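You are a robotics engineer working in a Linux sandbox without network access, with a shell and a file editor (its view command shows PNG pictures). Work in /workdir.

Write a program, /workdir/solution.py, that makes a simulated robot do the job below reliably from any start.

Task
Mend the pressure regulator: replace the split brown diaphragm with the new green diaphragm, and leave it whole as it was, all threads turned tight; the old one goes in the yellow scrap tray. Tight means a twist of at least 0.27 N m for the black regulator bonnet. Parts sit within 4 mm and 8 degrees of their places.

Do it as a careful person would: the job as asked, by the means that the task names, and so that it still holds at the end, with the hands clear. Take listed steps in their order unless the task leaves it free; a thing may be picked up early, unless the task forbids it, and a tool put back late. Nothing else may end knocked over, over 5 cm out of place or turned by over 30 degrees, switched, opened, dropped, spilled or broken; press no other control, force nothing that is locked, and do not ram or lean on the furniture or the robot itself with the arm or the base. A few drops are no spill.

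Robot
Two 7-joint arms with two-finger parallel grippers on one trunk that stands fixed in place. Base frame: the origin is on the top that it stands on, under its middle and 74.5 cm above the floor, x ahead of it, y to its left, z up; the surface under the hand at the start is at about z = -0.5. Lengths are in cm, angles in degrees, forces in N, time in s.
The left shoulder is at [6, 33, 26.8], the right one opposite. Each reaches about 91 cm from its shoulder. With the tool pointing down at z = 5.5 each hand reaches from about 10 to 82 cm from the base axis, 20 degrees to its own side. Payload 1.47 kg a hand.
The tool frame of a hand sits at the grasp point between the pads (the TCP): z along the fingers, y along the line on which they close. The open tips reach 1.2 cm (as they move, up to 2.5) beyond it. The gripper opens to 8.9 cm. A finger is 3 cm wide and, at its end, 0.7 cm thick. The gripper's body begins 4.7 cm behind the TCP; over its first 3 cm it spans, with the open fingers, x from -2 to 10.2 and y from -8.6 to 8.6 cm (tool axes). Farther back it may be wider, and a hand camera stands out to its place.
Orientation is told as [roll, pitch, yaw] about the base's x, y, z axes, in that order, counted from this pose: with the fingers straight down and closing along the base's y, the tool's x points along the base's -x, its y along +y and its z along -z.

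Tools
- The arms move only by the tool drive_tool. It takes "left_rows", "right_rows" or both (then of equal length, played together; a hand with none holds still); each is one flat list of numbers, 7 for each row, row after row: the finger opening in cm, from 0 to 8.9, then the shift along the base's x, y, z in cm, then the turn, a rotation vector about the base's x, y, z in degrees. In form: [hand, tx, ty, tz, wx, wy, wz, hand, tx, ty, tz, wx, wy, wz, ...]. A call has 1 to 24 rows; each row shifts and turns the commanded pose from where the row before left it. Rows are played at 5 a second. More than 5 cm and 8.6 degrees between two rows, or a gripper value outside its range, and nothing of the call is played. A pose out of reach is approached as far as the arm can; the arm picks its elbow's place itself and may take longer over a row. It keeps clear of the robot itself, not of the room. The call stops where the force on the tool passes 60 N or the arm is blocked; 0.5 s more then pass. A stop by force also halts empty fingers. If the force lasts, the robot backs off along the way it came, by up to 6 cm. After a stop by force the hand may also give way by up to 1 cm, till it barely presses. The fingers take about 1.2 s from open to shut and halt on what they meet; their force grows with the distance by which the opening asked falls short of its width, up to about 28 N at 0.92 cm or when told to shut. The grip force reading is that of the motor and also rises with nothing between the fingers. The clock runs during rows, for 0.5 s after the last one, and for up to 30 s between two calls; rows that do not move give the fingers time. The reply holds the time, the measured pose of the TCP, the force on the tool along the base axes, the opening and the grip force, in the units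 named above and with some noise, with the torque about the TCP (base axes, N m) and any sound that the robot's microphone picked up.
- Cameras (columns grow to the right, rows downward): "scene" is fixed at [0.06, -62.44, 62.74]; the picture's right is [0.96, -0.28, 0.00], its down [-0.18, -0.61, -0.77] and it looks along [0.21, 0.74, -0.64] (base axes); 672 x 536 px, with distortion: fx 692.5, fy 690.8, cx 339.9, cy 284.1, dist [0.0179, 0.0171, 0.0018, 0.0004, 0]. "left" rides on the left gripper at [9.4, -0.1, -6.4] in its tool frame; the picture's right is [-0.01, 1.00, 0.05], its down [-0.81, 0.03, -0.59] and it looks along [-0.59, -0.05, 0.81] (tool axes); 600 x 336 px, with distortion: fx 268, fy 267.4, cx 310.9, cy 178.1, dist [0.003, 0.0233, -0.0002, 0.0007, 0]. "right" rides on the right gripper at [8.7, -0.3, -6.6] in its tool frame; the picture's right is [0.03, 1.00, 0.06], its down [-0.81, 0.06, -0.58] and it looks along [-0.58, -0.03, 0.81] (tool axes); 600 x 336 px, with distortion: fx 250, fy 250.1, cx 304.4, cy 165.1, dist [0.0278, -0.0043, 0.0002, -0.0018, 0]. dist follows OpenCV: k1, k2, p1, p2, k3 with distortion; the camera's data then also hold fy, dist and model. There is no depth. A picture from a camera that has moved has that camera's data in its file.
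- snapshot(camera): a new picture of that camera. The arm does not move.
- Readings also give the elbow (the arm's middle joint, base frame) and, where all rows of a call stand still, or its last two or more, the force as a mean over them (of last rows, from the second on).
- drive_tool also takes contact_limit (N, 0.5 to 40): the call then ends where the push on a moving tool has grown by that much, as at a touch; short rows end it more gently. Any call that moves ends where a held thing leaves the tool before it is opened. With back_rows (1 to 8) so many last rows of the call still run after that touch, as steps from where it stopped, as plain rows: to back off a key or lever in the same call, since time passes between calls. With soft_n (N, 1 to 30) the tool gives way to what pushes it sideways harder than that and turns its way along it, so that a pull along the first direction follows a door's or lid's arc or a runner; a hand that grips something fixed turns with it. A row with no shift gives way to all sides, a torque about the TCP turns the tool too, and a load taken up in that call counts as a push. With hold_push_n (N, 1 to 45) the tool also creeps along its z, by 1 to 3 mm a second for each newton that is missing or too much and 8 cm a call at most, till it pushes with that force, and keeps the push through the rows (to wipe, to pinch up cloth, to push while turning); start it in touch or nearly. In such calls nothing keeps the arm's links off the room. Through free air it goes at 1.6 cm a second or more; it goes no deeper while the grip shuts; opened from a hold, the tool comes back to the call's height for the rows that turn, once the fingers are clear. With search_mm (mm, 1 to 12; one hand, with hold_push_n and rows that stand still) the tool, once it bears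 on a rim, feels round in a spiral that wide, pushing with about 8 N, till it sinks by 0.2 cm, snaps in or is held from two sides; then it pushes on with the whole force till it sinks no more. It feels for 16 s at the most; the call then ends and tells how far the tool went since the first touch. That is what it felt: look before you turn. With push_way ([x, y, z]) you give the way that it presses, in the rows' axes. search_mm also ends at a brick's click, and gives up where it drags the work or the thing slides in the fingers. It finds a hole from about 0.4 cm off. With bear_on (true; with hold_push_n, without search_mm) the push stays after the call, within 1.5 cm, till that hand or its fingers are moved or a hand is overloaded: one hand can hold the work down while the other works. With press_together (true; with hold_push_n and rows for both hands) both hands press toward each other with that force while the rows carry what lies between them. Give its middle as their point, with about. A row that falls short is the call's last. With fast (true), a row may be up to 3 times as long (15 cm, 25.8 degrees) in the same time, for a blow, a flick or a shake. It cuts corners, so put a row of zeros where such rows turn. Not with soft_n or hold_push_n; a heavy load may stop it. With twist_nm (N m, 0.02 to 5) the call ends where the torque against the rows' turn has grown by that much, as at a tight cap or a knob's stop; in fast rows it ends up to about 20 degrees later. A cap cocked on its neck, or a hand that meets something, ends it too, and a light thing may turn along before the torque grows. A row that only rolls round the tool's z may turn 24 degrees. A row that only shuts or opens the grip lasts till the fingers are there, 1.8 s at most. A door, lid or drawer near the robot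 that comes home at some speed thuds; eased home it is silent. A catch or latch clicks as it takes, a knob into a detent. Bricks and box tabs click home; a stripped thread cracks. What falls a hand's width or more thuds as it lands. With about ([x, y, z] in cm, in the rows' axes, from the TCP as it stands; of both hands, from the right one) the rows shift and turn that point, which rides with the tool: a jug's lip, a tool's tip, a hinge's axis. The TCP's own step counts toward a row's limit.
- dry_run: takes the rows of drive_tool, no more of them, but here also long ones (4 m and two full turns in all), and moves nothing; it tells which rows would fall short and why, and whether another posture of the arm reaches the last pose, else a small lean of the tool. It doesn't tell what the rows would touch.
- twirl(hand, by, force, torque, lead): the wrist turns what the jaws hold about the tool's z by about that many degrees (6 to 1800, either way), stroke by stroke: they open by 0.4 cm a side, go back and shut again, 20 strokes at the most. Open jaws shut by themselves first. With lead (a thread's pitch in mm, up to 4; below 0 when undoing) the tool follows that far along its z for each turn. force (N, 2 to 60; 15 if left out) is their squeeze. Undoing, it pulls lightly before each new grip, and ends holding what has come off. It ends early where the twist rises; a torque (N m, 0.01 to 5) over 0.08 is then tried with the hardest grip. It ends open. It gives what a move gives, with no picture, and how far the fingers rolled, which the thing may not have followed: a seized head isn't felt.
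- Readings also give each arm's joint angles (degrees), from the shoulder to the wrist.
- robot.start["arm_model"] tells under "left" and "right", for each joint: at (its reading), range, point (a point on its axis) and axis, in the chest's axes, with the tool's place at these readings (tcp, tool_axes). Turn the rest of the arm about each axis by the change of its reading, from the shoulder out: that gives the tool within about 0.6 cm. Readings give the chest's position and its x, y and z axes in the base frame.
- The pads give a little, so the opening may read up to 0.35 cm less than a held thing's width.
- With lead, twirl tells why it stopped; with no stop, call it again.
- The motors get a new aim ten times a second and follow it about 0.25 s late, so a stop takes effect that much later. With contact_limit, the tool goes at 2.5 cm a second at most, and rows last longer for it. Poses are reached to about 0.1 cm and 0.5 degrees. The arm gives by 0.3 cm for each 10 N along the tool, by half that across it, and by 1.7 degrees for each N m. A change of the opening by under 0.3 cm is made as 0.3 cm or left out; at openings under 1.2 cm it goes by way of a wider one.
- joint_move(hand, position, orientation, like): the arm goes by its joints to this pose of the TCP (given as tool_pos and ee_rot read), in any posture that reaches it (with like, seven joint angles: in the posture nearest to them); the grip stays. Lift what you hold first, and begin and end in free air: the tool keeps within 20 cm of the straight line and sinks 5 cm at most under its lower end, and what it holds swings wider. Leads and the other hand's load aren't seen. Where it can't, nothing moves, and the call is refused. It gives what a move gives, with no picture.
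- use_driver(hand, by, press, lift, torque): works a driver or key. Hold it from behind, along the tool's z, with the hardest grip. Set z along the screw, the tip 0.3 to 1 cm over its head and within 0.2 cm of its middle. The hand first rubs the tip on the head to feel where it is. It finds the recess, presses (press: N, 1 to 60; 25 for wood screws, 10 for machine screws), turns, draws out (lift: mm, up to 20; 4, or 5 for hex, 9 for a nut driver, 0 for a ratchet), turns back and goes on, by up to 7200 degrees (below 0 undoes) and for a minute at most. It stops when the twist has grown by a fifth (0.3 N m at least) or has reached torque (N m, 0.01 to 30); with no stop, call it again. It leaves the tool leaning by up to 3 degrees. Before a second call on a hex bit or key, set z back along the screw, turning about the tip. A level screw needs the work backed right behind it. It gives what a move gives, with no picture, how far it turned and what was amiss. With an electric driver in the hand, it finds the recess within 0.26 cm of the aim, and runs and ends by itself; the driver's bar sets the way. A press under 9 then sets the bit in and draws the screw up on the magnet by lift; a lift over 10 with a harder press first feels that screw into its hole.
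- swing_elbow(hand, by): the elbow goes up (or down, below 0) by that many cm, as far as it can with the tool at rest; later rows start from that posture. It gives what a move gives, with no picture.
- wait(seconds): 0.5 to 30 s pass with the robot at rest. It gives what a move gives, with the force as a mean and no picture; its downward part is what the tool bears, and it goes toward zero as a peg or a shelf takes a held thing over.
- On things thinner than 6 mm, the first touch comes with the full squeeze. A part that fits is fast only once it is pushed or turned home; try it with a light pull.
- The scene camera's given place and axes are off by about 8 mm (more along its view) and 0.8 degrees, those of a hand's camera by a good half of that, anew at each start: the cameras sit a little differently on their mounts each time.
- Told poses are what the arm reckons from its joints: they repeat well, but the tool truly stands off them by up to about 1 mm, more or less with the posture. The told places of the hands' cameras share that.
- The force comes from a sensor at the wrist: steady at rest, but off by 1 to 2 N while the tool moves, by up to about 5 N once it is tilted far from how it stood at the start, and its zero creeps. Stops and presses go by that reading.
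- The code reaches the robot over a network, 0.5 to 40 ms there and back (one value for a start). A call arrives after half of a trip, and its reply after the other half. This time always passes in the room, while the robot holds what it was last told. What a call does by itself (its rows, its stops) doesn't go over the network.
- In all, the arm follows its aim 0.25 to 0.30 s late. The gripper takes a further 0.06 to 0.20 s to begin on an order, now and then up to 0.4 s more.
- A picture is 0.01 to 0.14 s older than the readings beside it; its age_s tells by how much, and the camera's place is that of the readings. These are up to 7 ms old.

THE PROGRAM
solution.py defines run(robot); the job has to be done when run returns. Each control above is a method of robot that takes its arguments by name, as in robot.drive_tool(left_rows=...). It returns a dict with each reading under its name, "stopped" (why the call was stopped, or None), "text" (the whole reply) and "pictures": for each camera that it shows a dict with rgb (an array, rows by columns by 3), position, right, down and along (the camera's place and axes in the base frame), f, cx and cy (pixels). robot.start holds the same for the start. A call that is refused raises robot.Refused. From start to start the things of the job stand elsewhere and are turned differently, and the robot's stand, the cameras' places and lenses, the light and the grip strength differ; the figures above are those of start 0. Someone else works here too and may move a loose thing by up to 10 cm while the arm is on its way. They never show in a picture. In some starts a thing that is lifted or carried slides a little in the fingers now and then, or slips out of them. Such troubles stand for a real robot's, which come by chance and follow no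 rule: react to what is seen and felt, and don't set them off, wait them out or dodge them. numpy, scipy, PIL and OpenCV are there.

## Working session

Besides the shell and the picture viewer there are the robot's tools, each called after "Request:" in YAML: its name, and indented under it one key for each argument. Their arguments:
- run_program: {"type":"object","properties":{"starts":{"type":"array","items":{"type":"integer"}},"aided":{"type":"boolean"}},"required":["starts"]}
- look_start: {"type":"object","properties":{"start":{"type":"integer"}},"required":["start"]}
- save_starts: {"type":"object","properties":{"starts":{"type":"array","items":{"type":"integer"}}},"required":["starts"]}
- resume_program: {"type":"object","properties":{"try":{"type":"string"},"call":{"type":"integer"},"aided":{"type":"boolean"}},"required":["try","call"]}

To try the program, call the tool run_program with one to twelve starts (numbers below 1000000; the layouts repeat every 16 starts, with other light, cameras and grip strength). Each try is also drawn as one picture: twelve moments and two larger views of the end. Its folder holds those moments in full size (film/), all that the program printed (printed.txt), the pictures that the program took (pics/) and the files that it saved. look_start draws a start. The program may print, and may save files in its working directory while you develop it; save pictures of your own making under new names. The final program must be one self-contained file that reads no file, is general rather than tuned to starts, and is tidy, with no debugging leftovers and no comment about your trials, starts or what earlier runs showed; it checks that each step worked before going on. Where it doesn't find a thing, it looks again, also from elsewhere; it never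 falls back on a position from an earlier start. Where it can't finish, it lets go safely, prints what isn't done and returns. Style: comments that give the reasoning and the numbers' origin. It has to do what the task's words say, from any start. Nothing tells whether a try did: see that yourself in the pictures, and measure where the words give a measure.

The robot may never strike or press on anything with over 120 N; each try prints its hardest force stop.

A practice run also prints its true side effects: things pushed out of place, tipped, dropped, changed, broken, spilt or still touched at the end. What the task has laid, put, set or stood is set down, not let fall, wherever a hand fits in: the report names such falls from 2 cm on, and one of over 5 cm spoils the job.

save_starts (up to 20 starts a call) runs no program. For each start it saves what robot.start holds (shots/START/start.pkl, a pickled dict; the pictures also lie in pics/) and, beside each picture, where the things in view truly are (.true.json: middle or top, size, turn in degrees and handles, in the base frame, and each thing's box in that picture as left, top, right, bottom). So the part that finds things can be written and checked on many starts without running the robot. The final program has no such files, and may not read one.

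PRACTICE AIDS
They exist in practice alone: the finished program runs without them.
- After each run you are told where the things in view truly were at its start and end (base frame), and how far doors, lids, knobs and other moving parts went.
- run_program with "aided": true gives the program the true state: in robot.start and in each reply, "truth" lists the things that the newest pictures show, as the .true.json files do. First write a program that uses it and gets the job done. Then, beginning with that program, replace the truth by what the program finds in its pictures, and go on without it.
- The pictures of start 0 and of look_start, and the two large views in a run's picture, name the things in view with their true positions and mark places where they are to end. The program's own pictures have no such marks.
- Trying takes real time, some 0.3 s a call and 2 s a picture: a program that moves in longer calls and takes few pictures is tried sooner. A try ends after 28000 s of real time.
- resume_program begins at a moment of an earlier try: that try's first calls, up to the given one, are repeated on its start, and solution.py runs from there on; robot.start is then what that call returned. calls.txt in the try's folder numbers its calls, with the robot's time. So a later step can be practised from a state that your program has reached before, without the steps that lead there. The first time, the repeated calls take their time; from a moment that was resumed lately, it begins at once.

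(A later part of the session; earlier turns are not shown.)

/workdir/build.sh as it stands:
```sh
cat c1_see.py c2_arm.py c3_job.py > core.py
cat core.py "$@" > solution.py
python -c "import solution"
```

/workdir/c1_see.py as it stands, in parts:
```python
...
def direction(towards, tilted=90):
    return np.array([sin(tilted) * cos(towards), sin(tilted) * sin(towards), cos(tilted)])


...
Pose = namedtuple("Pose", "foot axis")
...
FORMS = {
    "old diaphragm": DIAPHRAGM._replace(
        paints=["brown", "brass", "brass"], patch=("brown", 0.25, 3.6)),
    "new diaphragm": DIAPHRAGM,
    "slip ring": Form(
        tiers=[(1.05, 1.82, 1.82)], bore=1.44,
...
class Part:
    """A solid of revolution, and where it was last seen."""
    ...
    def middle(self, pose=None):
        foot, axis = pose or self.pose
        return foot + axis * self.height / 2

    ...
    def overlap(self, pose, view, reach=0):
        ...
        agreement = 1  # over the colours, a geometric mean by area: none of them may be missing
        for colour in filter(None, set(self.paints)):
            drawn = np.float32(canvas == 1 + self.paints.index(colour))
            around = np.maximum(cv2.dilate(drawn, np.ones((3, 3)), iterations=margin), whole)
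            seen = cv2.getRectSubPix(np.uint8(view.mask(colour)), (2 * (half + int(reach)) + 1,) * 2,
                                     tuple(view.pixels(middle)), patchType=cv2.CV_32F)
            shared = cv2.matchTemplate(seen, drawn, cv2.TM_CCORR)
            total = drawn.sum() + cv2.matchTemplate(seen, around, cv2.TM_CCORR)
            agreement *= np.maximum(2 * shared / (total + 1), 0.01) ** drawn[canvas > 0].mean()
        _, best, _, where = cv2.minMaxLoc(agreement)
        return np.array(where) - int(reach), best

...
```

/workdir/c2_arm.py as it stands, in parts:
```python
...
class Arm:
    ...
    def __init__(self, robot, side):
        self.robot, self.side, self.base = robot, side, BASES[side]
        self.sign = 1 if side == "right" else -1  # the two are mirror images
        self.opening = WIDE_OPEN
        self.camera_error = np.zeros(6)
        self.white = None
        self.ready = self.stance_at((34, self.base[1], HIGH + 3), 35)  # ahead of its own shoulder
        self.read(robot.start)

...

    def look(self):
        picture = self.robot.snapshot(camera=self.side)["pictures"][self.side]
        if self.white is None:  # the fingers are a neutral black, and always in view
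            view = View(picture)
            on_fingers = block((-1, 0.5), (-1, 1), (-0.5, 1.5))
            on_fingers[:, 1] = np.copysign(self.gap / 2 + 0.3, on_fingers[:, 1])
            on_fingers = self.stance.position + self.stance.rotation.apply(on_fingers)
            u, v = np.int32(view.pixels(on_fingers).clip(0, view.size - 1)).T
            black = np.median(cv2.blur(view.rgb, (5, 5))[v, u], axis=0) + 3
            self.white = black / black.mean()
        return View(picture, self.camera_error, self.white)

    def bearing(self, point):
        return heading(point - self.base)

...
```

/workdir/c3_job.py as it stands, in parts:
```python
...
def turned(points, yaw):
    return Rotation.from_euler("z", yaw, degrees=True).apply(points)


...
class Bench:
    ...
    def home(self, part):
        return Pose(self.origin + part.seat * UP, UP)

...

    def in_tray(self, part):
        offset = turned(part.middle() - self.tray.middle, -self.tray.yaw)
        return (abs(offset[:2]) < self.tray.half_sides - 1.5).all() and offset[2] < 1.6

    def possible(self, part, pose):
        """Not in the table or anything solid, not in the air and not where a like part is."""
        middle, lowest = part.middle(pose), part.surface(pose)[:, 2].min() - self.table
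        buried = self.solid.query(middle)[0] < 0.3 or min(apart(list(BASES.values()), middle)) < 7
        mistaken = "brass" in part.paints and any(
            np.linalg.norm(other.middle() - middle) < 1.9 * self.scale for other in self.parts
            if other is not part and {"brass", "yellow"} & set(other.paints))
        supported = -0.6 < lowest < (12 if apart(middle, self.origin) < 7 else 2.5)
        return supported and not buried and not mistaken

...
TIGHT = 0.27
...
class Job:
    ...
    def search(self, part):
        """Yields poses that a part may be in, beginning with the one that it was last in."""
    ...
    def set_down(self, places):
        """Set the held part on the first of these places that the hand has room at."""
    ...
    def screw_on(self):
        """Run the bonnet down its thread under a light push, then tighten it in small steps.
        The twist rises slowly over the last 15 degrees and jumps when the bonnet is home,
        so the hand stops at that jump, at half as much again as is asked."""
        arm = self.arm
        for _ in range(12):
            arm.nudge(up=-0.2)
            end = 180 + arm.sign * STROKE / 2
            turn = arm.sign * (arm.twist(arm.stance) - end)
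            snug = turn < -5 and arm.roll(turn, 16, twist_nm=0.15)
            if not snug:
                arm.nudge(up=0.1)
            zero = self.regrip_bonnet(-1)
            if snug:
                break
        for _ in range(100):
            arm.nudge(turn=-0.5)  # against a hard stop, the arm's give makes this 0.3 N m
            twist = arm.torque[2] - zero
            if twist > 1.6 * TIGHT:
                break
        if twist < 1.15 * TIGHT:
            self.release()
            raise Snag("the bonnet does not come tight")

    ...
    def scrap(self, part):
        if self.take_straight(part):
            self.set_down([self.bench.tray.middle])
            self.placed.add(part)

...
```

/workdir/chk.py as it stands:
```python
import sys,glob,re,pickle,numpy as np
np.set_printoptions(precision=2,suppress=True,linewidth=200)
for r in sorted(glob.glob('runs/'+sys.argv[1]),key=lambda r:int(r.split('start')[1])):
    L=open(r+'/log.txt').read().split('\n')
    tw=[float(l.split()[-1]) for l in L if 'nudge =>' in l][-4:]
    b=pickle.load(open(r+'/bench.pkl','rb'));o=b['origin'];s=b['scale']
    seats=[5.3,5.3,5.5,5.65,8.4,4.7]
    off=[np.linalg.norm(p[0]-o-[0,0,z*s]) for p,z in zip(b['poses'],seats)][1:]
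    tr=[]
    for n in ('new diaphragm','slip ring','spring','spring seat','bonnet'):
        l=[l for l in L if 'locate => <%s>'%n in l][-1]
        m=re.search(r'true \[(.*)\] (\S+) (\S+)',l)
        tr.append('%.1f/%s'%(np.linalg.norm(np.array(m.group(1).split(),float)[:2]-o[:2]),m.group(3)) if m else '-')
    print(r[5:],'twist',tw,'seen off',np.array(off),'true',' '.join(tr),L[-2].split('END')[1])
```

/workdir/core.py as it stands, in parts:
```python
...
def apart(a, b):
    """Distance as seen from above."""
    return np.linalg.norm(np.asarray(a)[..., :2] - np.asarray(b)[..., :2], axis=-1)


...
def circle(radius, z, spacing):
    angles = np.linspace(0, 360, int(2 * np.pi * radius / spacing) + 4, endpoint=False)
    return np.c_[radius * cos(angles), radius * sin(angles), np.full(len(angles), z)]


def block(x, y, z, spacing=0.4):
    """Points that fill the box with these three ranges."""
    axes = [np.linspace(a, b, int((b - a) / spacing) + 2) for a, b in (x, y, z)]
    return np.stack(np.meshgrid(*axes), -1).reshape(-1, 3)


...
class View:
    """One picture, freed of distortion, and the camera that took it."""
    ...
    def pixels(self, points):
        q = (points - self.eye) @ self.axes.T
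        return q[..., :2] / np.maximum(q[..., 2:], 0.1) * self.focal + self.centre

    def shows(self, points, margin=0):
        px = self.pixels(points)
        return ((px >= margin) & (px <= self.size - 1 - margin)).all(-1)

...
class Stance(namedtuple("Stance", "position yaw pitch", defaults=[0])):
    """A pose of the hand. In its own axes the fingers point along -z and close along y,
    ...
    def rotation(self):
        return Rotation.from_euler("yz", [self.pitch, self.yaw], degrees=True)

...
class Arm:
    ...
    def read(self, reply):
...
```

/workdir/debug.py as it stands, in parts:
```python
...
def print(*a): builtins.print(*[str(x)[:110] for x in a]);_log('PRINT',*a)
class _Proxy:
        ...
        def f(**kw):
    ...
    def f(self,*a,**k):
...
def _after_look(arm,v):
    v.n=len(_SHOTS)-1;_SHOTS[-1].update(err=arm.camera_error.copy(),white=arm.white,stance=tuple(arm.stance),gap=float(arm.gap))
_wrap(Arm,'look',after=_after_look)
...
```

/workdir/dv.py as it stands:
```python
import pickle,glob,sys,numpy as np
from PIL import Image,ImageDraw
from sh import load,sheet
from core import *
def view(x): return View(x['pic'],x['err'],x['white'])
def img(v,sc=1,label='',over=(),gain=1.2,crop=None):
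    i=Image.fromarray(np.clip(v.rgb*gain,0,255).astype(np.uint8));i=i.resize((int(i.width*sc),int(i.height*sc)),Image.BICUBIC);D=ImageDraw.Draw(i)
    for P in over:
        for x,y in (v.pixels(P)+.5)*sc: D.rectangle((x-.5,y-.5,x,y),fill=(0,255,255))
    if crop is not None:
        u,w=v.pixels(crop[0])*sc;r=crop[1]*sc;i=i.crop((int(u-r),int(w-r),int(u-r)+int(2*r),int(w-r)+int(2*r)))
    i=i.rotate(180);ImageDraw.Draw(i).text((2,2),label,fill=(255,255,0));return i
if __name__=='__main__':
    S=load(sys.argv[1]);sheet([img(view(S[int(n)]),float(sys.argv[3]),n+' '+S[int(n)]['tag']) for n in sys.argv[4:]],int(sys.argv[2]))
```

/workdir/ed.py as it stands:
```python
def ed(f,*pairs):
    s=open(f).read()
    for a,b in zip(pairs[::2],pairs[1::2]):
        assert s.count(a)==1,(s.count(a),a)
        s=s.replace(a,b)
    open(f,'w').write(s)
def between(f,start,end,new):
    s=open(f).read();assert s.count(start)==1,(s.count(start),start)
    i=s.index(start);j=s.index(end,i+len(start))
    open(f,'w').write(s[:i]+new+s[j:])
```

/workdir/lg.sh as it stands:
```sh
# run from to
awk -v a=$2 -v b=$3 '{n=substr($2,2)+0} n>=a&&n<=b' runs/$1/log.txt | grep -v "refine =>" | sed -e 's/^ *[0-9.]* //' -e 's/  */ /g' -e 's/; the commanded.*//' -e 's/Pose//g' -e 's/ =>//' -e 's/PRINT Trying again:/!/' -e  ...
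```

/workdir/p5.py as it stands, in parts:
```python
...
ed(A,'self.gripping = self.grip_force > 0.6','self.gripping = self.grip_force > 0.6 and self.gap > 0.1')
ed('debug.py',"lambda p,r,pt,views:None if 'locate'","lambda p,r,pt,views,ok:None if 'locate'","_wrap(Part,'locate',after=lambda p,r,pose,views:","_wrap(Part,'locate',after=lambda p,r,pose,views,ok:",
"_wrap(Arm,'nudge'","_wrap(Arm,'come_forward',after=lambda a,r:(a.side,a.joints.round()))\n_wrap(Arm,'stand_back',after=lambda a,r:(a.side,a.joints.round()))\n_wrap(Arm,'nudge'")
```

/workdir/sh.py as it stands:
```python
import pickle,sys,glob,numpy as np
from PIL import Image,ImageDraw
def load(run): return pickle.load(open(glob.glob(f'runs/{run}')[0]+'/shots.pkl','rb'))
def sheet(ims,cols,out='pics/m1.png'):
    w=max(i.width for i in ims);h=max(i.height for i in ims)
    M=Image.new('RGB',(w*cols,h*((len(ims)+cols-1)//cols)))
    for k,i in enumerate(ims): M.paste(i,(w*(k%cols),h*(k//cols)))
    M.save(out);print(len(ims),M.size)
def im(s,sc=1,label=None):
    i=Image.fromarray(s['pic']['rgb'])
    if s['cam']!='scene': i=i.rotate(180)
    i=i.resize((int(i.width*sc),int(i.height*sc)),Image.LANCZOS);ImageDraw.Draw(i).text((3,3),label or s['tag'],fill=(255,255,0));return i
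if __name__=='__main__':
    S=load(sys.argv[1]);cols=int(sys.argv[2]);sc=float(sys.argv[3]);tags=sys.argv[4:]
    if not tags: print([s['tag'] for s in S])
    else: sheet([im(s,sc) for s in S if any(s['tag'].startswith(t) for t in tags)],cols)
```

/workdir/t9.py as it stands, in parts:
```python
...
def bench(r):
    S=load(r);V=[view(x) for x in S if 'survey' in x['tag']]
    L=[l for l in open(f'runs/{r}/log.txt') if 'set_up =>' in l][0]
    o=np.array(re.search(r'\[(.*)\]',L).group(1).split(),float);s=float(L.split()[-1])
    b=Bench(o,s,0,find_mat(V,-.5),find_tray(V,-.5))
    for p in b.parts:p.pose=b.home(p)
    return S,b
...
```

View /workdir/pics/m1.png

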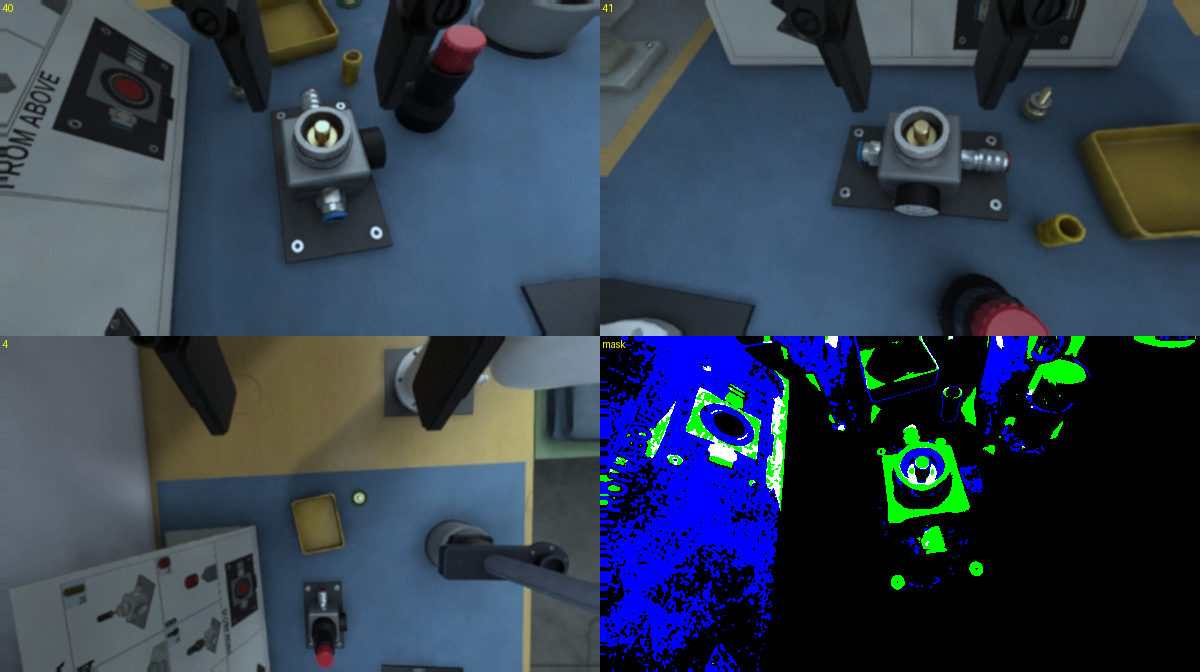

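```bash
cd /workdir && cat > t31.py <<'E'
from dv import *
import re,os
out={}
def ab(c): c=np.log(np.array(c)+3);return np.array([c[0]-c[1],c[1]-c[2]])
def col(v,P):
    P=P[v.shows(P)];u,w=np.int32(v.pixels(P)).T;return cv2.blur(v.rgb,(3,3))[w,u]
def fing(s):
    v=View(s['pic']);st=Stance(*s['stance']);f=block((-1, 0.5), (-1, 1), (-0.5, 1.5));f[:,1]=np.copysign(s['gap']/2+.3,f[:,1])
    return np.median(col(v,st.position+st.rotation.apply(f)),0)
for r in sorted(glob.glob('runs/0[23]*')):
    n=int(r.split('start')[1])
    if int(r[5:8])<22 or not os.path.exists(r+'/shots.pkl'): continue
    L=open(r+'/log.txt').read();m=re.search(r'set_up => (?:None |\w+ )?\[(.*)\] scale (\S+)',L)
    if not m: continue
    o=np.array(m[1].split(),float);sc=float(m[2]);S=load(r[5:])
    ring=[s for s in S if 'find:slip ring' in s['tag']][:2]
    if not ring or apart(ring[0]['stance'][0],o)>2: continue
    cam=ring[0]['cam'];mine=[s for s in S if s['cam']==cam]
    cal=[s for s in mine if 'calibrate' in s['tag']]
    raw=lambda s:View(s['pic'],ring[0]['err'])
    d={'ring':np.mean([ab(np.median(col(raw(s),o+sc*circle(1.63,6.55,.3)),0)) for s in ring],0)}
    d['now']=ab(ring[0]['white']*1e3);d['sweep']=np.mean([ab(fing(s)) for s in mine[:4]],0);d['calf']=np.mean([ab(fing(s)) for s in cal],0)
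    d['own']=np.mean([ab(fing(s)) for s in ring],0)
    C=np.vstack([col(raw(s),o+sc*circle(2.62,4.6,.2)) for s in cal]);C=C[C.sum(1)>np.percentile(C.sum(1),70)];d['body']=ab(np.median(C,0))
    C=np.vstack([col(raw(s),o+sc*circle(2.1,7.15,.2)) for s in cal]);d['bonnet']=ab(np.median(C,0))
    out[n]=d
pickle.dump(out,open('white.pkl','wb'))
np.set_printoptions(precision=3,suppress=True);print(len(out))
R=np.array([d['ring'] for d in out.values()]);print('raw',R.mean(0),R.std(0),R.min(0),R.max(0))
for k in ('now','sweep','calf','own','body','bonnet'):
    E=R-np.array([d[k] for d in out.values()]);print(k,np.median(E,0),E.std(0),np.sort(E,0)[:2].T.ravel(),np.sort(E,0)[-2:].T.ravel())
E
OMP_NUM_THREADS=1 python t31.py
```

```text
60
raw [0.022 0.009] [0.05  0.048] [-0.099 -0.1  ] [0.157 0.109]
now [-0.014 -0.027] [0.038 0.04 ] [-0.124 -0.076 -0.097 -0.089] [0.051 0.082 0.063 0.094]
sweep [-0.022 -0.043] [0.031 0.033] [-0.085 -0.076 -0.102 -0.097] [0.043 0.047 0.023 0.058]
calf [ 0.008 -0.011] [0.017 0.014] [-0.045 -0.028 -0.035 -0.035] [0.038 0.039 0.018 0.028]
own [0.027 0.006] [0.028 0.033] [-0.034 -0.024 -0.085 -0.082] [0.087 0.087 0.059 0.067]
body [-0.006  0.005] [0.03  0.013] [-0.086 -0.068 -0.019 -0.018] [0.029 0.044 0.038 0.038]
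bonnet [-0.06   0.035] [0.033 0.033] [-0.196 -0.127 -0.035 -0.017] [0.002 0.018 0.099 0.124]
```

```bash
cd /workdir && cat > t32.py <<'E'
from dv import *
import os,collections
np.set_printoptions(precision=1,suppress=True,linewidth=200)
R=collections.defaultdict(list)
for r in sorted(glob.glob('runs/0[23]*')):
    if int(r[5:8])<26 or not os.path.exists(r+'/bench.pkl'): continue
    n=int(r.split('start')[1]);b=pickle.load(open(r+'/bench.pkl','rb'));F=b['fixed']
    W=F[F[:,2]==68];wall=np.polyval(np.polyfit(W[:,1],W[:,0],1),b['origin'][1]+np.array([-25,25]))
    T=F[abs(F[:,2]-b['origin'][2]-28)<1e-6]
    R[n%16].append((n,np.r_[wall,(T[:,0].min(),T[:,1].min(),T[:,1].max()) if len(T) else (0,0,0),b['mat'].sum()/400]))
for k in sorted(R):
    A=np.array([x[1] for x in R[k]]);m=np.median(A,0);print(k,len(A),m,[(x[0],x[1]-m) for x in R[k] if abs(x[1]-m).max()>2])
E
python t32.py; sh lg.sh 032_start90 195 500 170 | grep "bonnet" | head -14
```

```text
0 4 [ 64.7  63.8  56.2 -19.7  23.5  31.1] []
1 6 [56.9 53.9 47.3 -5.6 40.7 23.6] []
2 6 [ 64.1  58.3  53.  -11.7  32.5  27. ] []
3 3 [ 67.5  68.5  57.6 -44.1   0.3  30.6] []
4 3 [ 72.5  72.5  68.8 -53.3 -11.3  34. ] []
5 5 [63.7 60.7 54.4  3.6 45.8 29. ] []
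6 4 [ 70.6  72.2  65.  -33.4  12.9  30.4] [(86, array([0.4, 0.1, 0.1, 0. , 3. , 1.6]))]
7 4 [63.2 62.  56.6 -8.5 37.5 27.5] [(71, array([-5.7, -4.5,  0.3,  0.1,  0.1,  0. ])), (87, array([1.8, 2.4, 0.5, 0.6, 0.6, 1.2]))]
8 4 [ 60.1  64.3  53.8 -20.5  22.9  29.9] []
9 3 [63.6 61.8 53.  -4.1 43.8 27.5] []
10 3 [ 63.5  69.6  56.1 -12.   32.2  30.5] []
11 6 [ 64.2  67.5  59.1 -47.7  -4.   30.3] [(75, array([-1.7, -2. , -0.9, -1.4, -0. , -1.4]))]
12 4 [ 71.7  70.6  64.6 -46.4  -3.5  31.8] []
13 4 [60.3 55.8 44.   8.9 48.1 26.7] []
14 5 [56.  56.  52.2 -8.1 40.6 25.7] []
15 5 [ 67.5  66.5  60.8 -21.4  20.5  33.4] []
#195 INJECT <bonnet> ([25.25 5.94 13.43] t0 h4)
#195 ! drop bonnet
#206 locate <bonnet> (0.19 ([28.8 12.71 10.44] t135 h-91)) (V28 V29) true [ 18.7 -46.9 2.1] -1.40 100
#240 fit_any_way_up <bonnet> (0.27 ([47.91 -4. 2.54] t79 h107)) (V33 V31)
#240 fit_any_way_up <bonnet> (0.18 ([32.04 7.1 6.65] t127 h166)) (V33 V30)
#260 inspect <bonnet> impossible
#293 locate <bonnet> (0.00 ([32.46 9.09 3.34] t130 h-171)) (V34 V35) true [ 18.7 -46.9 2.1] -1.40 100
#293 inspect <bonnet> impossible
#335 fit_any_way_up <bonnet> (0.16 ([43.55 19.54 3.41] t58 h28)) (V37 V39)
#335 fit_any_way_up <bonnet> (0.26 ([51.1 5.95 3.97] t79 h-157)) (V38 V36)
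#357 locate <bonnet> (0.35 ([43.84 2.69 7.91] t153 h-20)) (V40 V41) true [ 18.7 -46.9 2.1] -1.40 100
#370 locate <bonnet> (0.13 ([49.23 22.39 0.37] t0 h0)) (V42 V43) true [ 18.7 -46.9 2.1] -1.40 100
#458 ! the bonnet was not found
#494 locate <bonnet> (0.14 ([28.53 13.11 8.31] t99 h-98)) (V52 V53) true [ 18.7 -46.9 2.1] -1.40 100
```

```bash
cd /workdir && python - <<'E'
from ed import *
between('c2_arm.py','    def look(self):','    def bearing','''    def look(self):
        """A new picture. Its white is set by the fingers, which are a neutral black and always
        in view. They take on the tint of what is near, so all the pictures so far count."""
        picture = self.robot.snapshot(camera=self.side)["pictures"][self.side]
        view = View(picture)
        on_fingers = block((-1, 0.5), (-1, 1), (-0.5, 1.5))
        on_fingers[:, 1] = np.copysign(self.gap / 2 + 0.3, on_fingers[:, 1])
        on_fingers = self.stance.position + self.stance.rotation.apply(on_fingers)
        u, v = np.int32(view.pixels(on_fingers).clip(0, view.size - 1)).T
        black = np.median(cv2.blur(view.rgb, (5, 5))[v, u], axis=0) + 3
        self.whites.append(black / black.mean())
        return View(picture, self.camera_error, np.median(self.whites, axis=0))

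''')
ed('c2_arm.py','        self.white = None\n','        self.whites = [np.ones(3)]\n')
ed('debug.py','white=arm.white,','white=np.median(arm.whites,axis=0),')
ed('c3_job.py','mistaken = "brass" in part.paints and any(','mistaken = part.colour == "brass" and any(')
ed('c1_see.py','** drawn[canvas > 0].mean()','** share',
'''            agreement *= np.max''','''            share = drawn.sum() / max(np.count_nonzero(canvas), 1)
            agreement *= np.max''')
E
sed -n '/    def overlap(self/,/return np.array(where)/p' c1_see.py | tail -18; sh build.sh debug.py
cat > t33.py <<'E'
# replay every logged close look with the new white balance and colours
from dv import *
import re,os,collections,multiprocessing as mp
cv2.setNumThreads(1);np.set_printoptions(precision=2,suppress=True,linewidth=200)
def job(r):
    L=open(r+'/log.txt').read();m=re.search(r'set_up => (?:None |\w+ )?\[(.*)\] scale (\S+)',L)
    if not m: return []
    o=np.array(m[1].split(),float);sc=float(m[2]);S=load(r[5:]);W={'left':[np.ones(3)],'right':[np.ones(3)]};out=[]
    for s in S:
        v=View(s['pic']);st=Stance(*s['stance']);f=block((-1, 0.5), (-1, 1), (-0.5, 1.5));f[:,1]=np.copysign(s['gap']/2+.3,f[:,1])
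        u,w=np.int32(v.pixels(st.position+st.rotation.apply(f)).clip(0,v.size-1)).T
        k=np.median(cv2.blur(v.rgb,(5,5))[w,u],axis=0)+3;W[s['cam']].append(k/k.mean());s['w2']=np.median(W[s['cam']],0)
    for m in re.finditer(r'locate => <(.*)> \((\S+) Pose\(\[(.*?)\] t(\d+) h(\S+)\)\) \(V(\d+) V(\d+)\) true \[(.*)\]',L):
        name,match,foot,t,h,v0,v1,c=m.groups();p=Part(name,FORMS[name],sc);pose=Pose(np.array(foot.split(),float),direction(float(h),float(t)))
        if np.linalg.norm(p.middle(pose)-np.array(c.split(),float))>1.2 or float(match)<p.good_match: continue
        ss=[S[int(v0)],S[int(v1)]];V=[View(s['pic'],s['err'],s['w2']) for s in ss]
        out.append((name,r[5:],min(p.match(pose,view(s)) for s in ss),min(p.match(pose,v) for v in V),
            min(p.match(pose,View(s['pic'],s['err'],s['w2']*np.exp([x,0,-y]))) for s in ss[:1] for x in (-.05,.05) for y in (-.05,.05))))
    return out
R=sum(mp.Pool(2).map(job,[r for r in sorted(glob.glob('runs/0[23]*')) if int(r[5:8])>=26]),[])
for n in FORMS:
    A=np.array([x[2:] for x in R if x[0]==n]);print(n,len(A),*[np.sort(a)[[0,1,2,5,10,len(a)//2]] for a in A.T])
E
OMP_NUM_THREADS=1 timeout 570 python t33.py
```

```text
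        for k in np.argsort(-from_eye):
            draw(canvas, self.tier_rims[k], 1 + self.paints.index(self.paints[k]))
        whole = canvas > 0
        if self.bore:
            mouths = [draw(0 * canvas, circle(self.bore, z, 0.3), 1) for z in (0, self.height)]
            canvas[np.logical_and(*mouths)] = 0
        agreement = 1  # over the colours, a geometric mean by area: none of them may be missing
        for colour in filter(None, set(self.paints)):
            drawn = np.float32(canvas == 1 + self.paints.index(colour))
            around = np.maximum(cv2.dilate(drawn, np.ones((3, 3)), iterations=margin), whole)
            seen = cv2.getRectSubPix(np.uint8(view.mask(colour)), (2 * (half + int(reach)) + 1,) * 2,
                                     tuple(view.pixels(middle)), patchType=cv2.CV_32F)
            shared = cv2.matchTemplate(seen, drawn, cv2.TM_CCORR)
            total = drawn.sum() + cv2.matchTemplate(seen, around, cv2.TM_CCORR)
            share = drawn.sum() / max(np.count_nonzero(canvas), 1)
            agreement *= np.maximum(2 * shared / (total + 1), 0.01) ** share
        _, best, _, where = cv2.minMaxLoc(agreement)
        return np.array(where) - int(reach), best
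old diaphragm 250 [0.44 0.44 0.45 0.47 0.54 0.68] [0.45 0.45 0.45 0.48 0.54 0.68] [0.33 0.34 0.34 0.43 0.44 0.63]
new diaphragm 254 [0.45 0.51 0.51 0.55 0.57 0.67] [0.45 0.47 0.49 0.53 0.57 0.67] [0.48 0.56 0.56 0.56 0.57 0.69]
slip ring 238 [0.51 0.54 0.56 0.57 0.58 0.67] [0.51 0.54 0.56 0.57 0.58 0.67] [0.5  0.54 0.56 0.56 0.58 0.67]
spring 354 [0.48 0.49 0.49 0.57 0.58 0.66] [0.48 0.49 0.49 0.57 0.58 0.66] [0.47 0.49 0.5  0.56 0.57 0.66]
spring seat 362 [0.3  0.32 0.32 0.33 0.38 0.53] [0.3  0.31 0.32 0.33 0.38 0.53] [0.3  0.33 0.36 0.37 0.38 0.53]
bonnet 294 [0.5  0.51 0.54 0.57 0.59 0.65] [0.5  0.51 0.58 0.59 0.6  0.66] [0.55 0.56 0.56 0.57 0.58 0.65]
```

Request:
run_program:
  starts: [89,88,96,97,98,99,100,101,102,103,104,105]
  aided: true

```text
start 89: the program ran to its end; ended at 801 s after 735 calls; force stops 0; side effects: none; picture: runs/033_start89/film.png
truly, at the start (base frame, cm): new green diaphragm middle [19.0, -10.1, 0.3], turned -16.0 degrees; black regulator bonnet middle [26.6, 15.5, 8.0], turned -88.0 degrees; red adjusting cap middle [26.6, 15.5, 11.6], turned -88.0 degrees; yellow scrap tray top [27.6, -4.8, 0.0], turned -78.0 degrees; regulator leaflet middle [49.7, 18.8, 13.8], turned -86.0 degrees; yellow scrap tray middle [27.6, -4.8, 0.7], turned -78.0 degrees; red hose plug middle [25.6, 57.5, 0.3], turned -88.0 degrees
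truly, at the end (base frame, cm): new green diaphragm middle [26.6, 15.5, 5.7], turned -13.0 degrees; black regulator bonnet middle [26.6, 15.5, 8.0], turned -27.0 degrees; red adjusting cap middle [26.6, 15.5, 11.6], turned -27.0 degrees; split brown diaphragm middle [28.0, -5.0, 0.7], turned -103.0 degrees; yellow scrap tray top [27.6, -4.8, 0.0], turned -78.0 degrees
The regulator is mended and the old diaphragm is in the tray.

start 88: the program ran to its end; ended at 833 s after 743 calls; force stops 0; side effects: none; picture: runs/033_start88/film.png
truly, at the start (base frame, cm): new green diaphragm middle [1.0, 14.0, 0.7], turned 177.0 degrees; black regulator bonnet middle [26.5, 6.5, 9.0], turned -95.0 degrees; red adjusting cap middle [26.5, 6.5, 12.9], turned -95.0 degrees; yellow scrap tray top [26.3, -10.6, 0.3], turned 24.0 degrees; regulator leaflet middle [51.1, 2.4, 13.0], turned -97.0 degrees; yellow scrap tray middle [26.3, -10.6, 0.9], turned 24.0 degrees
truly, at the end (base frame, cm): black regulator bonnet middle [26.5, 6.5, 9.0], turned 116.0 degrees; red adjusting cap middle [26.5, 6.5, 12.9], turned 116.0 degrees; split brown diaphragm middle [26.4, -10.6, 1.1], turned -138.0 degrees; yellow scrap tray top [26.3, -10.6, 0.3], turned 24.0 degrees; red hose plug middle [32.5, 50.0, 0.6], turned -70.0 degrees
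Trying again: the slip ring has moved
Trying again: stopped in row 6 (left hand): the held thing left the tool; the commanded pose is now the measur
The regulator is mended and the old diaphragm is in the tray.

start 96: the program ran to its end; ended at 837 s after 763 calls; force stops 0; side effects: none; picture: runs/033_start96/film.png
truly, at the start (base frame, cm): new green diaphragm middle [14.7, 1.9, 0.3], turned -161.0 degrees; black regulator bonnet middle [29.2, 6.2, 7.9], turned -89.0 degrees; red adjusting cap middle [29.2, 6.2, 11.5], turned -89.0 degrees; yellow scrap tray top [27.6, -7.2, -0.1], turned -18.0 degrees; regulator leaflet middle [52.1, 1.2, 12.8], turned -86.0 degrees; yellow scrap tray middle [27.6, -7.2, 0.7], turned -18.0 degrees; red hose plug middle [31.0, 47.6, 0.2], turned -54.0 degrees
truly, at the end (base frame, cm): new green diaphragm middle [29.2, 6.2, 5.6], turned -118.0 degrees; black regulator bonnet middle [29.2, 6.2, 7.9], turned 171.0 degrees; red adjusting cap middle [29.2, 6.2, 11.5], turned 171.0 degrees; split brown diaphragm middle [27.7, -7.3, 0.7], turned -159.0 degrees; yellow scrap tray top [27.6, -7.1, -0.1], turned -18.0 degrees
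Trying again: stopped in row 5 (right hand): the held thing left the tool; the commanded pose is now the measu
The regulator is mended and the old diaphragm is in the tray.

start 97: the program ran to its end; ended at 828 s after 735 calls; force stops 0; side effects: none; picture: runs/033_start97/film.png
truly, at the start (base frame, cm): new green diaphragm middle [26.2, -14.2, -0.1], turned 40.0 degrees; black regulator bonnet middle [20.8, 14.4, 7.9], turned -86.0 degrees; red adjusting cap middle [20.8, 14.4, 11.6], turned -86.0 degrees; yellow scrap tray top [17.3, -2.1, -0.5], turned -81.0 degrees; regulator leaflet middle [44.1, 16.4, 12.8], turned -86.0 degrees; hose chart middle [42.7, 86.0, 11.5], turned -86.0 degrees; yellow scrap tray middle [17.3, -2.1, 0.2], turned -81.0 degrees
truly, at the end (base frame, cm): black regulator bonnet middle [20.8, 14.4, 7.9], turned 113.0 degrees; red adjusting cap middle [20.8, 14.4, 11.6], turned 113.0 degrees; split brown diaphragm middle [17.4, -2.0, 0.3], turned -60.0 degrees; yellow scrap tray top [17.3, -2.1, -0.5], turned -81.0 degrees
Trying again: stopped in row 5 (right hand): the held thing left the tool; the commanded pose is now the measu
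Trying again: stopped in row 5 (right hand): the held thing left the tool; the commanded pose is now the measu
The regulator is mended and the old diaphragm is in the tray.

start 98: the program ran to its end; ended at 997 s after 892 calls; force stops 0; side effects: none; picture: runs/033_start98/film.png
truly, at the start (base frame, cm): new green diaphragm middle [49.8, -16.7, 0.4], turned 175.0 degrees; black regulator bonnet middle [26.3, 11.0, 8.8], turned -83.0 degrees; red adjusting cap middle [26.3, 11.0, 12.8], turned -83.0 degrees; yellow scrap tray top [12.3, 2.9, 0.0], turned 82.0 degrees; regulator leaflet middle [50.9, 9.4, 13.0], turned -83.0 degrees; red hose plug middle [26.2, 49.6, 0.3], turned -83.0 degrees; yellow scrap tray middle [12.3, 2.9, 0.7], turned 82.0 degrees
truly, at the end (base frame, cm): black regulator bonnet middle [26.3, 11.0, 8.8], turned 76.0 degrees; red adjusting cap middle [26.3, 11.0, 12.8], turned 76.0 degrees; split brown diaphragm middle [13.0, 2.9, 0.8], turned -130.0 degrees; yellow scrap tray top [12.3, 2.9, 0.0], turned 82.0 degrees
Trying again: stopped in row 5 (right hand): the held thing left the tool; the commanded pose is now the measu
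The regulator is mended and the old diaphragm is in the tray.

start 99: the program ran to its end; ended at 815 s after 784 calls; force stops 0; side effects: none; picture: runs/033_start99/film.png
truly, at the start (base frame, cm): new green diaphragm middle [13.7, -2.1, -0.1], turned -147.0 degrees; black regulator bonnet middle [33.3, -11.3, 7.7], turned -91.0 degrees; red adjusting cap middle [33.3, -11.3, 11.3], turned -91.0 degrees; yellow scrap tray top [15.2, -16.7, -0.4], turned 147.0 degrees; regulator leaflet middle [54.3, -19.9, 12.0], turned -95.0 degrees; yellow scrap tray middle [15.2, -16.7, 0.2], turned 147.0 degrees
truly, at the end (base frame, cm): new green diaphragm middle [33.3, -11.3, 5.3], turned 146.0 degrees; black regulator bonnet middle [33.3, -11.3, 7.7], turned -79.0 degrees; red adjusting cap middle [33.3, -11.3, 11.3], turned -79.0 degrees; split brown diaphragm middle [15.1, -16.7, 0.3], turned 21.0 degrees; yellow scrap tray top [15.2, -16.6, -0.4], turned 147.0 degrees; regulator leaflet middle [54.3, -19.9, 12.0], turned -95.0 degrees
Trying again: there was no way to carry the old diaphragm
The regulator is mended and the old diaphragm is in the tray.

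start 100: the program ran to its end; ended at 708 s after 653 calls; force stops 0; side effects: none; picture: runs/033_start100/film.png
truly, at the start (base frame, cm): new green diaphragm middle [22.0, -26.3, 0.6], turned 161.0 degrees; black regulator bonnet middle [37.5, -22.9, 8.3], turned -89.0 degrees; red adjusting cap middle [37.5, -22.9, 11.9], turned -89.0 degrees; yellow scrap tray top [44.3, -41.8, 0.3], turned -75.0 degrees; yellow scrap tray middle [44.3, -41.8, 0.9], turned -75.0 degrees; regulator leaflet middle [63.2, -31.4, 12.5], turned -88.0 degrees
truly, at the end (base frame, cm): black regulator bonnet middle [37.5, -22.9, 8.3], turned 134.0 degrees; red adjusting cap middle [37.5, -22.9, 11.9], turned 134.0 degrees; split brown diaphragm middle [44.4, -41.8, 1.0], turned -120.0 degrees; yellow scrap tray top [44.3, -41.8, 0.3], turned -75.0 degrees; yellow scrap tray middle [44.3, -41.8, 0.9], turned -75.0 degrees; regulator leaflet middle [63.2, -31.4, 12.5], turned -88.0 degrees
The regulator is mended and the old diaphragm is in the tray.

start 101: the program ran to its end; ended at 775 s after 686 calls; force stops 0; side effects: none; picture: runs/033_start101/film.png
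truly, at the start (base frame, cm): new green diaphragm middle [23.0, -13.9, 0.8], turned 166.0 degrees; black regulator bonnet middle [26.0, 17.9, 8.9], turned -86.0 degrees; red adjusting cap middle [26.0, 17.9, 12.7], turned -86.0 degrees; yellow scrap tray top [23.8, -3.7, 0.4], turned -68.0 degrees; regulator leaflet middle [49.6, 23.9, 12.9], turned -88.0 degrees; yellow scrap tray middle [23.8, -3.7, 1.0], turned -68.0 degrees
truly, at the end (base frame, cm): new green diaphragm middle [26.0, 18.0, 6.4], turned -130.0 degrees; black regulator bonnet middle [26.0, 17.9, 8.9], turned 70.0 degrees; red adjusting cap middle [26.0, 17.9, 12.7], turned 70.0 degrees; split brown diaphragm middle [23.8, -3.9, 1.2], turned -99.0 degrees; yellow scrap tray top [23.8, -3.7, 0.4], turned -68.0 degrees
The regulator is mended and the old diaphragm is in the tray.

start 102: the program ran to its end; ended at 721 s after 650 calls; force stops 0; side effects: none; picture: runs/033_start102/film.png
truly, at the start (base frame, cm): new green diaphragm middle [52.7, -46.4, 0.0], turned -131.0 degrees; black regulator bonnet middle [37.0, -14.5, 7.7], turned -92.0 degrees; red adjusting cap middle [37.0, -14.5, 11.4], turned -92.0 degrees; yellow scrap tray top [37.0, -33.1, -0.4], turned -5.0 degrees; regulator leaflet middle [61.5, -9.5, 13.3], turned -92.0 degrees; yellow scrap tray middle [37.0, -33.1, 0.4], turned -5.0 degrees; red hose plug middle [41.8, 22.6, -0.1], turned -116.0 degrees
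truly, at the end (base frame, cm): black regulator bonnet middle [37.0, -14.5, 7.7], turned -22.0 degrees; red adjusting cap middle [37.0, -14.5, 11.4], turned -22.0 degrees; split brown diaphragm middle [37.0, -33.1, 0.4], turned -123.0 degrees; yellow scrap tray top [37.0, -33.1, -0.4], turned -5.0 degrees; yellow scrap tray middle [37.0, -33.1, 0.4], turned -5.0 degrees
The regulator is mended and the old diaphragm is in the tray.

start 103: the program ran to its end; ended at 963 s after 863 calls; force stops 0; side effects: none; picture: runs/033_start103/film.png
truly, at the start (base frame, cm): new green diaphragm middle [9.0, -5.5, 0.7], turned -33.0 degrees; black regulator bonnet middle [27.8, 15.9, 8.6], turned -89.0 degrees; red adjusting cap middle [27.8, 15.9, 12.3], turned -89.0 degrees; yellow scrap tray top [30.0, -1.0, 0.3], turned 94.0 degrees; regulator leaflet middle [51.5, 14.1, 13.8], turned -90.0 degrees; yellow scrap tray middle [30.0, -1.0, 1.0], turned 94.0 degrees
truly, at the end (base frame, cm): new green diaphragm middle [27.8, 15.9, 6.2], turned -142.0 degrees; black regulator bonnet middle [27.8, 15.9, 8.6], turned -23.0 degrees; red adjusting cap middle [27.8, 15.9, 12.3], turned -23.0 degrees; split brown diaphragm middle [30.4, -1.0, 1.1], turned -102.0 degrees; yellow scrap tray top [30.0, -0.9, 0.3], turned 94.0 degrees
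Trying again: stopped in row 5 (right hand): the held thing left the tool; the commanded pose is now the measu
The regulator is mended and the old diaphragm is in the tray.

start 104: the program ran to its end; ended at 799 s after 701 calls; force stops 0; side effects: none; picture: runs/033_start104/film.png
truly, at the start (base frame, cm): new green diaphragm middle [1.0, 14.0, 0.7], turned 177.0 degrees; black regulator bonnet middle [26.5, 6.5, 9.0], turned -95.0 degrees; red adjusting cap middle [26.5, 6.5, 12.9], turned -95.0 degrees; yellow scrap tray top [26.3, -10.6, 0.3], turned 24.0 degrees; regulator leaflet middle [51.1, 2.4, 13.0], turned -97.0 degrees; yellow scrap tray middle [26.3, -10.6, 0.9], turned 24.0 degrees; red air hose middle [22.6, 45.9, 0.3]; red hose plug middle [32.9, 48.7, 0.6], turned -76.0 degrees
truly, at the end (base frame, cm): black regulator bonnet middle [26.5, 6.5, 9.0], turned 115.0 degrees; red adjusting cap middle [26.5, 6.5, 12.9], turned 115.0 degrees; split brown diaphragm middle [26.4, -10.6, 1.1], turned -138.0 degrees; yellow scrap tray top [26.3, -10.6, 0.3], turned 25.0 degrees; red hose plug middle [32.9, 48.7, 0.6], turned -76.0 degrees; red air hose middle [22.6, 45.9, 0.3]; red hose plug middle [27.9, 53.9, 0.6], turned -53.0 degrees
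The regulator is mended and the old diaphragm is in the tray.

start 105: the program ran to its end; ended at 784 s after 687 calls; force stops 0; side effects: none; picture: runs/033_start105/film.png
truly, at the start (base frame, cm): new green diaphragm middle [19.0, -10.1, 0.3], turned -16.0 degrees; black regulator bonnet middle [26.6, 15.5, 8.0], turned -88.0 degrees; red adjusting cap middle [26.6, 15.5, 11.6], turned -88.0 degrees; yellow scrap tray top [27.6, -4.8, 0.0], turned -78.0 degrees; regulator leaflet middle [49.7, 18.8, 13.8], turned -86.0 degrees; yellow scrap tray middle [27.6, -4.8, 0.7], turned -78.0 degrees
truly, at the end (base frame, cm): new green diaphragm middle [26.6, 15.5, 5.7], turned -9.0 degrees; black regulator bonnet middle [26.6, 15.5, 8.0], turned -27.0 degrees; red adjusting cap middle [26.6, 15.5, 11.6], turned -27.0 degrees; split brown diaphragm middle [27.8, -4.9, 0.7], turned -103.0 degrees; yellow scrap tray top [27.6, -4.8, 0.0], turned -78.0 degrees
The regulator is mended and the old diaphragm is in the tray.
```

```bash
cd /workdir && python chk.py '033_*' | cut -c1-150; grep -B14 "no way to carry" runs/033_start99/log.txt | sed 's/  */ /g' | cut -c1-190 | awk '{k=$0;sub(/^ *[0-9.]* #[0-9]* /,"",k);k=substr(k,1,25)} k!=p{print} {p=k}' | tail -6; grep "take => <old\|find_tray" runs/033_start99/log.txt | sed 's/  */ /g'| cut -c1-190; for r in runs/03[03]_*; do grep -B8 "> stopped.*held thing left" $r/log.txt | grep "take =>\|unscrew\|park\|held thing" | sed 's/  */ /g; s/; the comm.*//; s/ F \[.*//' | cut -c1-100 | tr '\n' '|' | sed "s/^/${r:5} /;s/$/\n/"; done
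```

```text
033_start88 twist [0.33, 0.32, 0.4, 0.52] seen off [0.06 0.06 0.08 0.06 0.05] true 0.0/0 0.0/0 0.1/0 0.0/0 0.0/0  cpu 38.77 pics 108 dry 162
033_start89 twist [0.22, 0.19, 0.23, 0.51] seen off [0.03 0.05 0.04 0.05 0.06] true 0.0/0 0.0/0 0.0/0 0.0/0 0.0/0  cpu 31.98 pics 97 dry 141
033_start96 twist [0.37, 0.37, 0.36, 0.45] seen off [0.08 0.09 0.07 0.1  0.02] true 0.0/0 0.0/0 0.1/0 0.0/0 0.1/0  cpu 29.22 pics 97 dry 140
033_start97 twist [0.37, 0.39, 0.37, 0.58] seen off [0.07 0.07 0.06 0.12 0.04] true 0.0/0 0.1/0 0.1/0 0.0/0 0.1/0  cpu 28.12 pics 98 dry 144
033_start98 twist [0.4, 0.39, 0.4, 0.43] seen off [0.07 0.04 0.08 0.1  0.04] true 0.1/0 0.1/0 0.1/0 0.1/0 0.0/0  cpu 33.25 pics 100 dry 145
033_start99 twist [0.27, 0.25, 0.32, 0.43] seen off [0.13 0.09 0.08 0.04 0.03] true 0.1/2 0.1/0 0.1/0 0.1/0 0.1/0  cpu 32.06 pics 96 dry 230
033_start100 twist [0.38, 0.38, 0.38, 0.52] seen off [0.07 0.08 0.07 0.08 0.05] true 0.1/0 0.1/0 0.1/0 0.1/0 0.0/0  cpu 24.14 pics 83 dry 149
033_start101 twist [0.28, 0.27, 0.28, 0.51] seen off [0.08 0.12 0.16 0.08 0.18] true 0.0/0 0.1/0 0.0/0 0.0/0 0.1/0  cpu 24.60 pics 92 dry 131
033_start102 twist [0.25, 0.24, 0.25, 0.48] seen off [0.11 0.08 0.07 0.04 0.03] true 0.1/0 0.1/0 0.1/0 0.1/0 0.0/0  cpu 24.81 pics 91 dry 129
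033_start103 twist [0.4, 0.27, 0.39, 0.41] seen off [0.06 0.04 0.11 0.04 0.06] true 0.1/0 0.1/0 0.2/0 0.1/0 0.1/0  cpu 36.68 pics 106 dry 157
033_start104 twist [0.38, 0.36, 0.32, 0.47] seen off [0.1  0.09 0.07 0.04 0.08] true 0.0/0 0.0/0 0.1/0 0.0/0 0.0/0  cpu 28.31 pics 91 dry 129
033_start105 twist [0.26, 0.25, 0.24, 0.51] seen off [0.09 0.15 0.13 0.07 0.07] true 0.1/0 0.2/1 0.2/0 0.1/0 0.1/0  cpu 29.20 pics 91 dry 129
 375.6 #387 dry l short: row 12 (row 12: the arm would meet the robot's body; short by 7.2 cm and 0.0 degrees; another posture of the arm reaches the last pose)
 375.6 #393 dry l short: row 13 (row 13: the arm would meet the robot's body; short by 2.4 cm and 0.0 degrees; another posture of the arm reaches the last pose)
 384.2 #400 touch => True St([ 33.14 -11.31 7.53] y-22 p0) goal [ 33.13 -11.32 -0.98] F [-0.6 -0.7 -0.1] gap 1.08 J [ 23. -7. 16. 153. 4. 34. -123.]
 385.4 #401 PRINT Trying again: there was no way to carry the old diaphragm
 361.8 #307 find_tray => [ 15.31 -17.29 -0.58] 56.31 [3.4 4.85]
 375.6 #322 take => <old diaphragm> gap 1.08 N 24.60 w 1.12 F [-0.3 -0.4 -0.4] [ 23. -7. 16. 153. 4. 34. -123.]
 399.1 #417 find_tray => [ 15.21 -16.81 -0.58] 56.31 [3.88 5.2 ]
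 415.3 #433 take => <old diaphragm> gap 1.12 N 23.50 w 1.12 F [-0.5 -0.1 0. ] [ 8. -8. 32. 153. 7. 34. -66.]
 451.0 #477 find_tray => [ 15.08 -17.13 -0.58] 56.31 [3.4 4.99]
 806.7 #776 find_tray => [ 15.31 -17.29 -0.58] 56.31 [3.4 4.85]
030_start67  602.8 #549 take => <bonnet> gap 3.47 N 18.90 w 3.55| 604.2 #551 > stopped in row 5 (right hand): the held thing left the tool|
030_start81  704.0 #654 take => <bonnet> gap 3.61 N 21.10 w 3.63| 706.5 #656 > stopped in row 10 (right hand): the held thing left the tool|
033_start103  213.3 #178 park| 215.2 #181 > stopped in row 5 (right hand): the held thing left the tool|
033_start88  654.4 #598 take => <bonnet> gap 3.67 N 27.10 w 3.78| 656.1 #600 > stopped in row 6 (left hand): the held thing left the tool|
033_start96  660.1 #613 take => <bonnet> gap 3.51 N 27.20 w 3.52| 664.1 #616 > stopped in row 5 (right hand): the held thing left the tool|
033_start97  244.8 #192 park| 250.1 #197 > stopped in row 5 (right hand): the held thing left the tool| 608.9 #549 take => <bonnet> gap 3.61 N 27.60 w 3.66| 610.3 #551 > stopped in row 5 (right hand): the held thing left the tool|
033_start98  173.4 #150 take => <bonnet> gap 3.89 N 27.50 w 3.86| 173.4 #150 unscrew| 188.5 #161 park| 190.5 #164 > stopped in row 5 (right hand): the held thing left the tool|
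```

```bash
cd /workdir && for n in 103 98 96 99 100 88; do echo -n "$n: "; awk '/screw_on/{s=""} /nudge =>/{s=s" "int($NF*100+.5)} END{print s}' runs/033_start$n/log.txt; done; grep -h "turned" runs/033_start98/printed.txt | head -3; python - <<'E'
from dv import *
for r in ('033_start98','033_start103','030_start71','032_start87','030_start82','032_start66'):
    S=load(r);print(r,[ {k:v for k,v in s['T']['bonnet'].items() if k not in('box','name','size','handles')} for s in (S[12],S[-1])][-1])
print(S[-1]['T']['bonnet'])
E
```

```text
103:  0 -1 -1 -6 0 2 0 -6 0 23 29 27 28 30 31 32 32 34 35 34 35 37 37 36 37 39 37 37 39 39 38 39 39 40 27 39 41
98:  2 -2 3 -3 3 6 4 3 3 25 24 32 34 35 38 37 37 39 40 39 40 43
96:  1 -3 2 2 0 -3 0 23 24 26 25 28 28 28 28 28 29 32 31 32 34 33 33 34 35 37 37 36 36 37 37 37 37 36 37 37 36 45
99:  0 2 -1 -3 0 1 0 -3 1 21 21 21 20 23 25 23 21 25 25 23 23 25 25 24 26 26 25 25 27 25 32 43
100:  0 -1 -1 2 -1 -3 0 20 19 22 22 23 23 25 11 24 24 26 27 26 28 29 30 29 30 33 33 33 33 36 35 36 38 38 39 37 38 38 37 37 39 39 38 38 38 52
88:  0 0 2 -2 1 5 2 3 2 -2 6 28 30 32 32 31 32 33 33 31 33 34 33 32 34 34 33 32 40 52
033_start98 {'centre': [26.3, 11.0, 8.8], 'yaw': 76.0, 'tilt': 0, 'foot_top_z': [4.7, 12.9]}
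033_start103 {'centre': [27.8, 15.9, 8.6], 'yaw': -23.0, 'tilt': 0, 'foot_top_z': [4.7, 12.4]}
030_start71 {'centre': [27.8, 15.9, 8.6], 'yaw': -72.0, 'tilt': 0, 'foot_top_z': [4.7, 12.4]}
032_start87 {'centre': [27.8, 15.9, 8.6], 'yaw': 156.0, 'tilt': 0, 'foot_top_z': [4.7, 12.4]}
030_start82 {'centre': [26.3, 11.0, 8.8], 'yaw': -152.0, 'tilt': 0, 'foot_top_z': [4.7, 12.9]}
032_start66 {'centre': [26.3, 11.0, 8.8], 'yaw': -154.0, 'tilt': 0, 'foot_top_z': [4.7, 12.9]}
{'name': 'black regulator bonnet', 'centre': [26.3, 11.0, 8.8], 'size': [5.6, 5.6, 8.2], 'yaw': -154.0, 'tilt': 0, 'foot_top_z': [4.7, 12.9]}
```

```bash
cd /workdir && python - <<'E'
from ed import *
ed('c3_job.py','''        The twist rises slowly over the last 15 degrees and jumps when the bonnet is home,
        so the hand stops at that jump, at half as much again as is asked."""''',
'''        The twist rises slowly over the last 25 degrees, to 0.4 at most, and jumps when the
        bonnet is home. The hand stops at that jump, at twice the twist that is asked."""''',
'''            if twist > 1.6 * TIGHT:
                break
        if twist < 1.15 * TIGHT:
''','''            if twist > 2 * TIGHT:
                break
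        if twist < 1.15 * TIGHT:  # pads that grip poorly slide round it before the jump
''',
'''    def in_tray(self, part):
''','''    def tray_spots(self):
        """Places on the tray's floor that are 3 cm from its walls, the middle first."""
        x, y = np.maximum(self.tray.half_sides - 3, 0)
        offsets = [(u, v, 0) for u in (0, x, -x) for v in (0, y, -y)]
        return self.tray.middle + turned(sorted(offsets, key=np.linalg.norm), self.tray.yaw)

    def in_tray(self, part):
''',
'self.set_down([self.bench.tray.middle])','self.set_down(self.bench.tray_spots())')
E
sed -n '/    def set_down/,/let_go_here()/p' c3_job.py | tail -16; sh build.sh debug.py
```

```text
        """Set the held part on the first of these places that the hand has room at."""
        arm, (part, grasp) = self.arm, self.held
        room = self.bench.gauge(part)
        wish = arm.twist(arm.stance) if grasp.exact else EASY_TWIST
        options = []
        for (rank, place), twist in product(enumerate(places), TWISTS[::2]):
            stance = self.standing(place, twist)
            cost = rank / 50 + abs(twist - wish) / 400 + self.bad_luck(stance)
            options.append((cost - worth(room([stance], grasp.width + 1.6)), rank, twist))
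        for _, rank, twist in sorted(options)[:60]:
            stance = self.standing(places[rank], twist)
            if self.route(stance, arm.opening):
                break
        else:
            self.failed.append(arm.stance)
            self.let_go_here()
```

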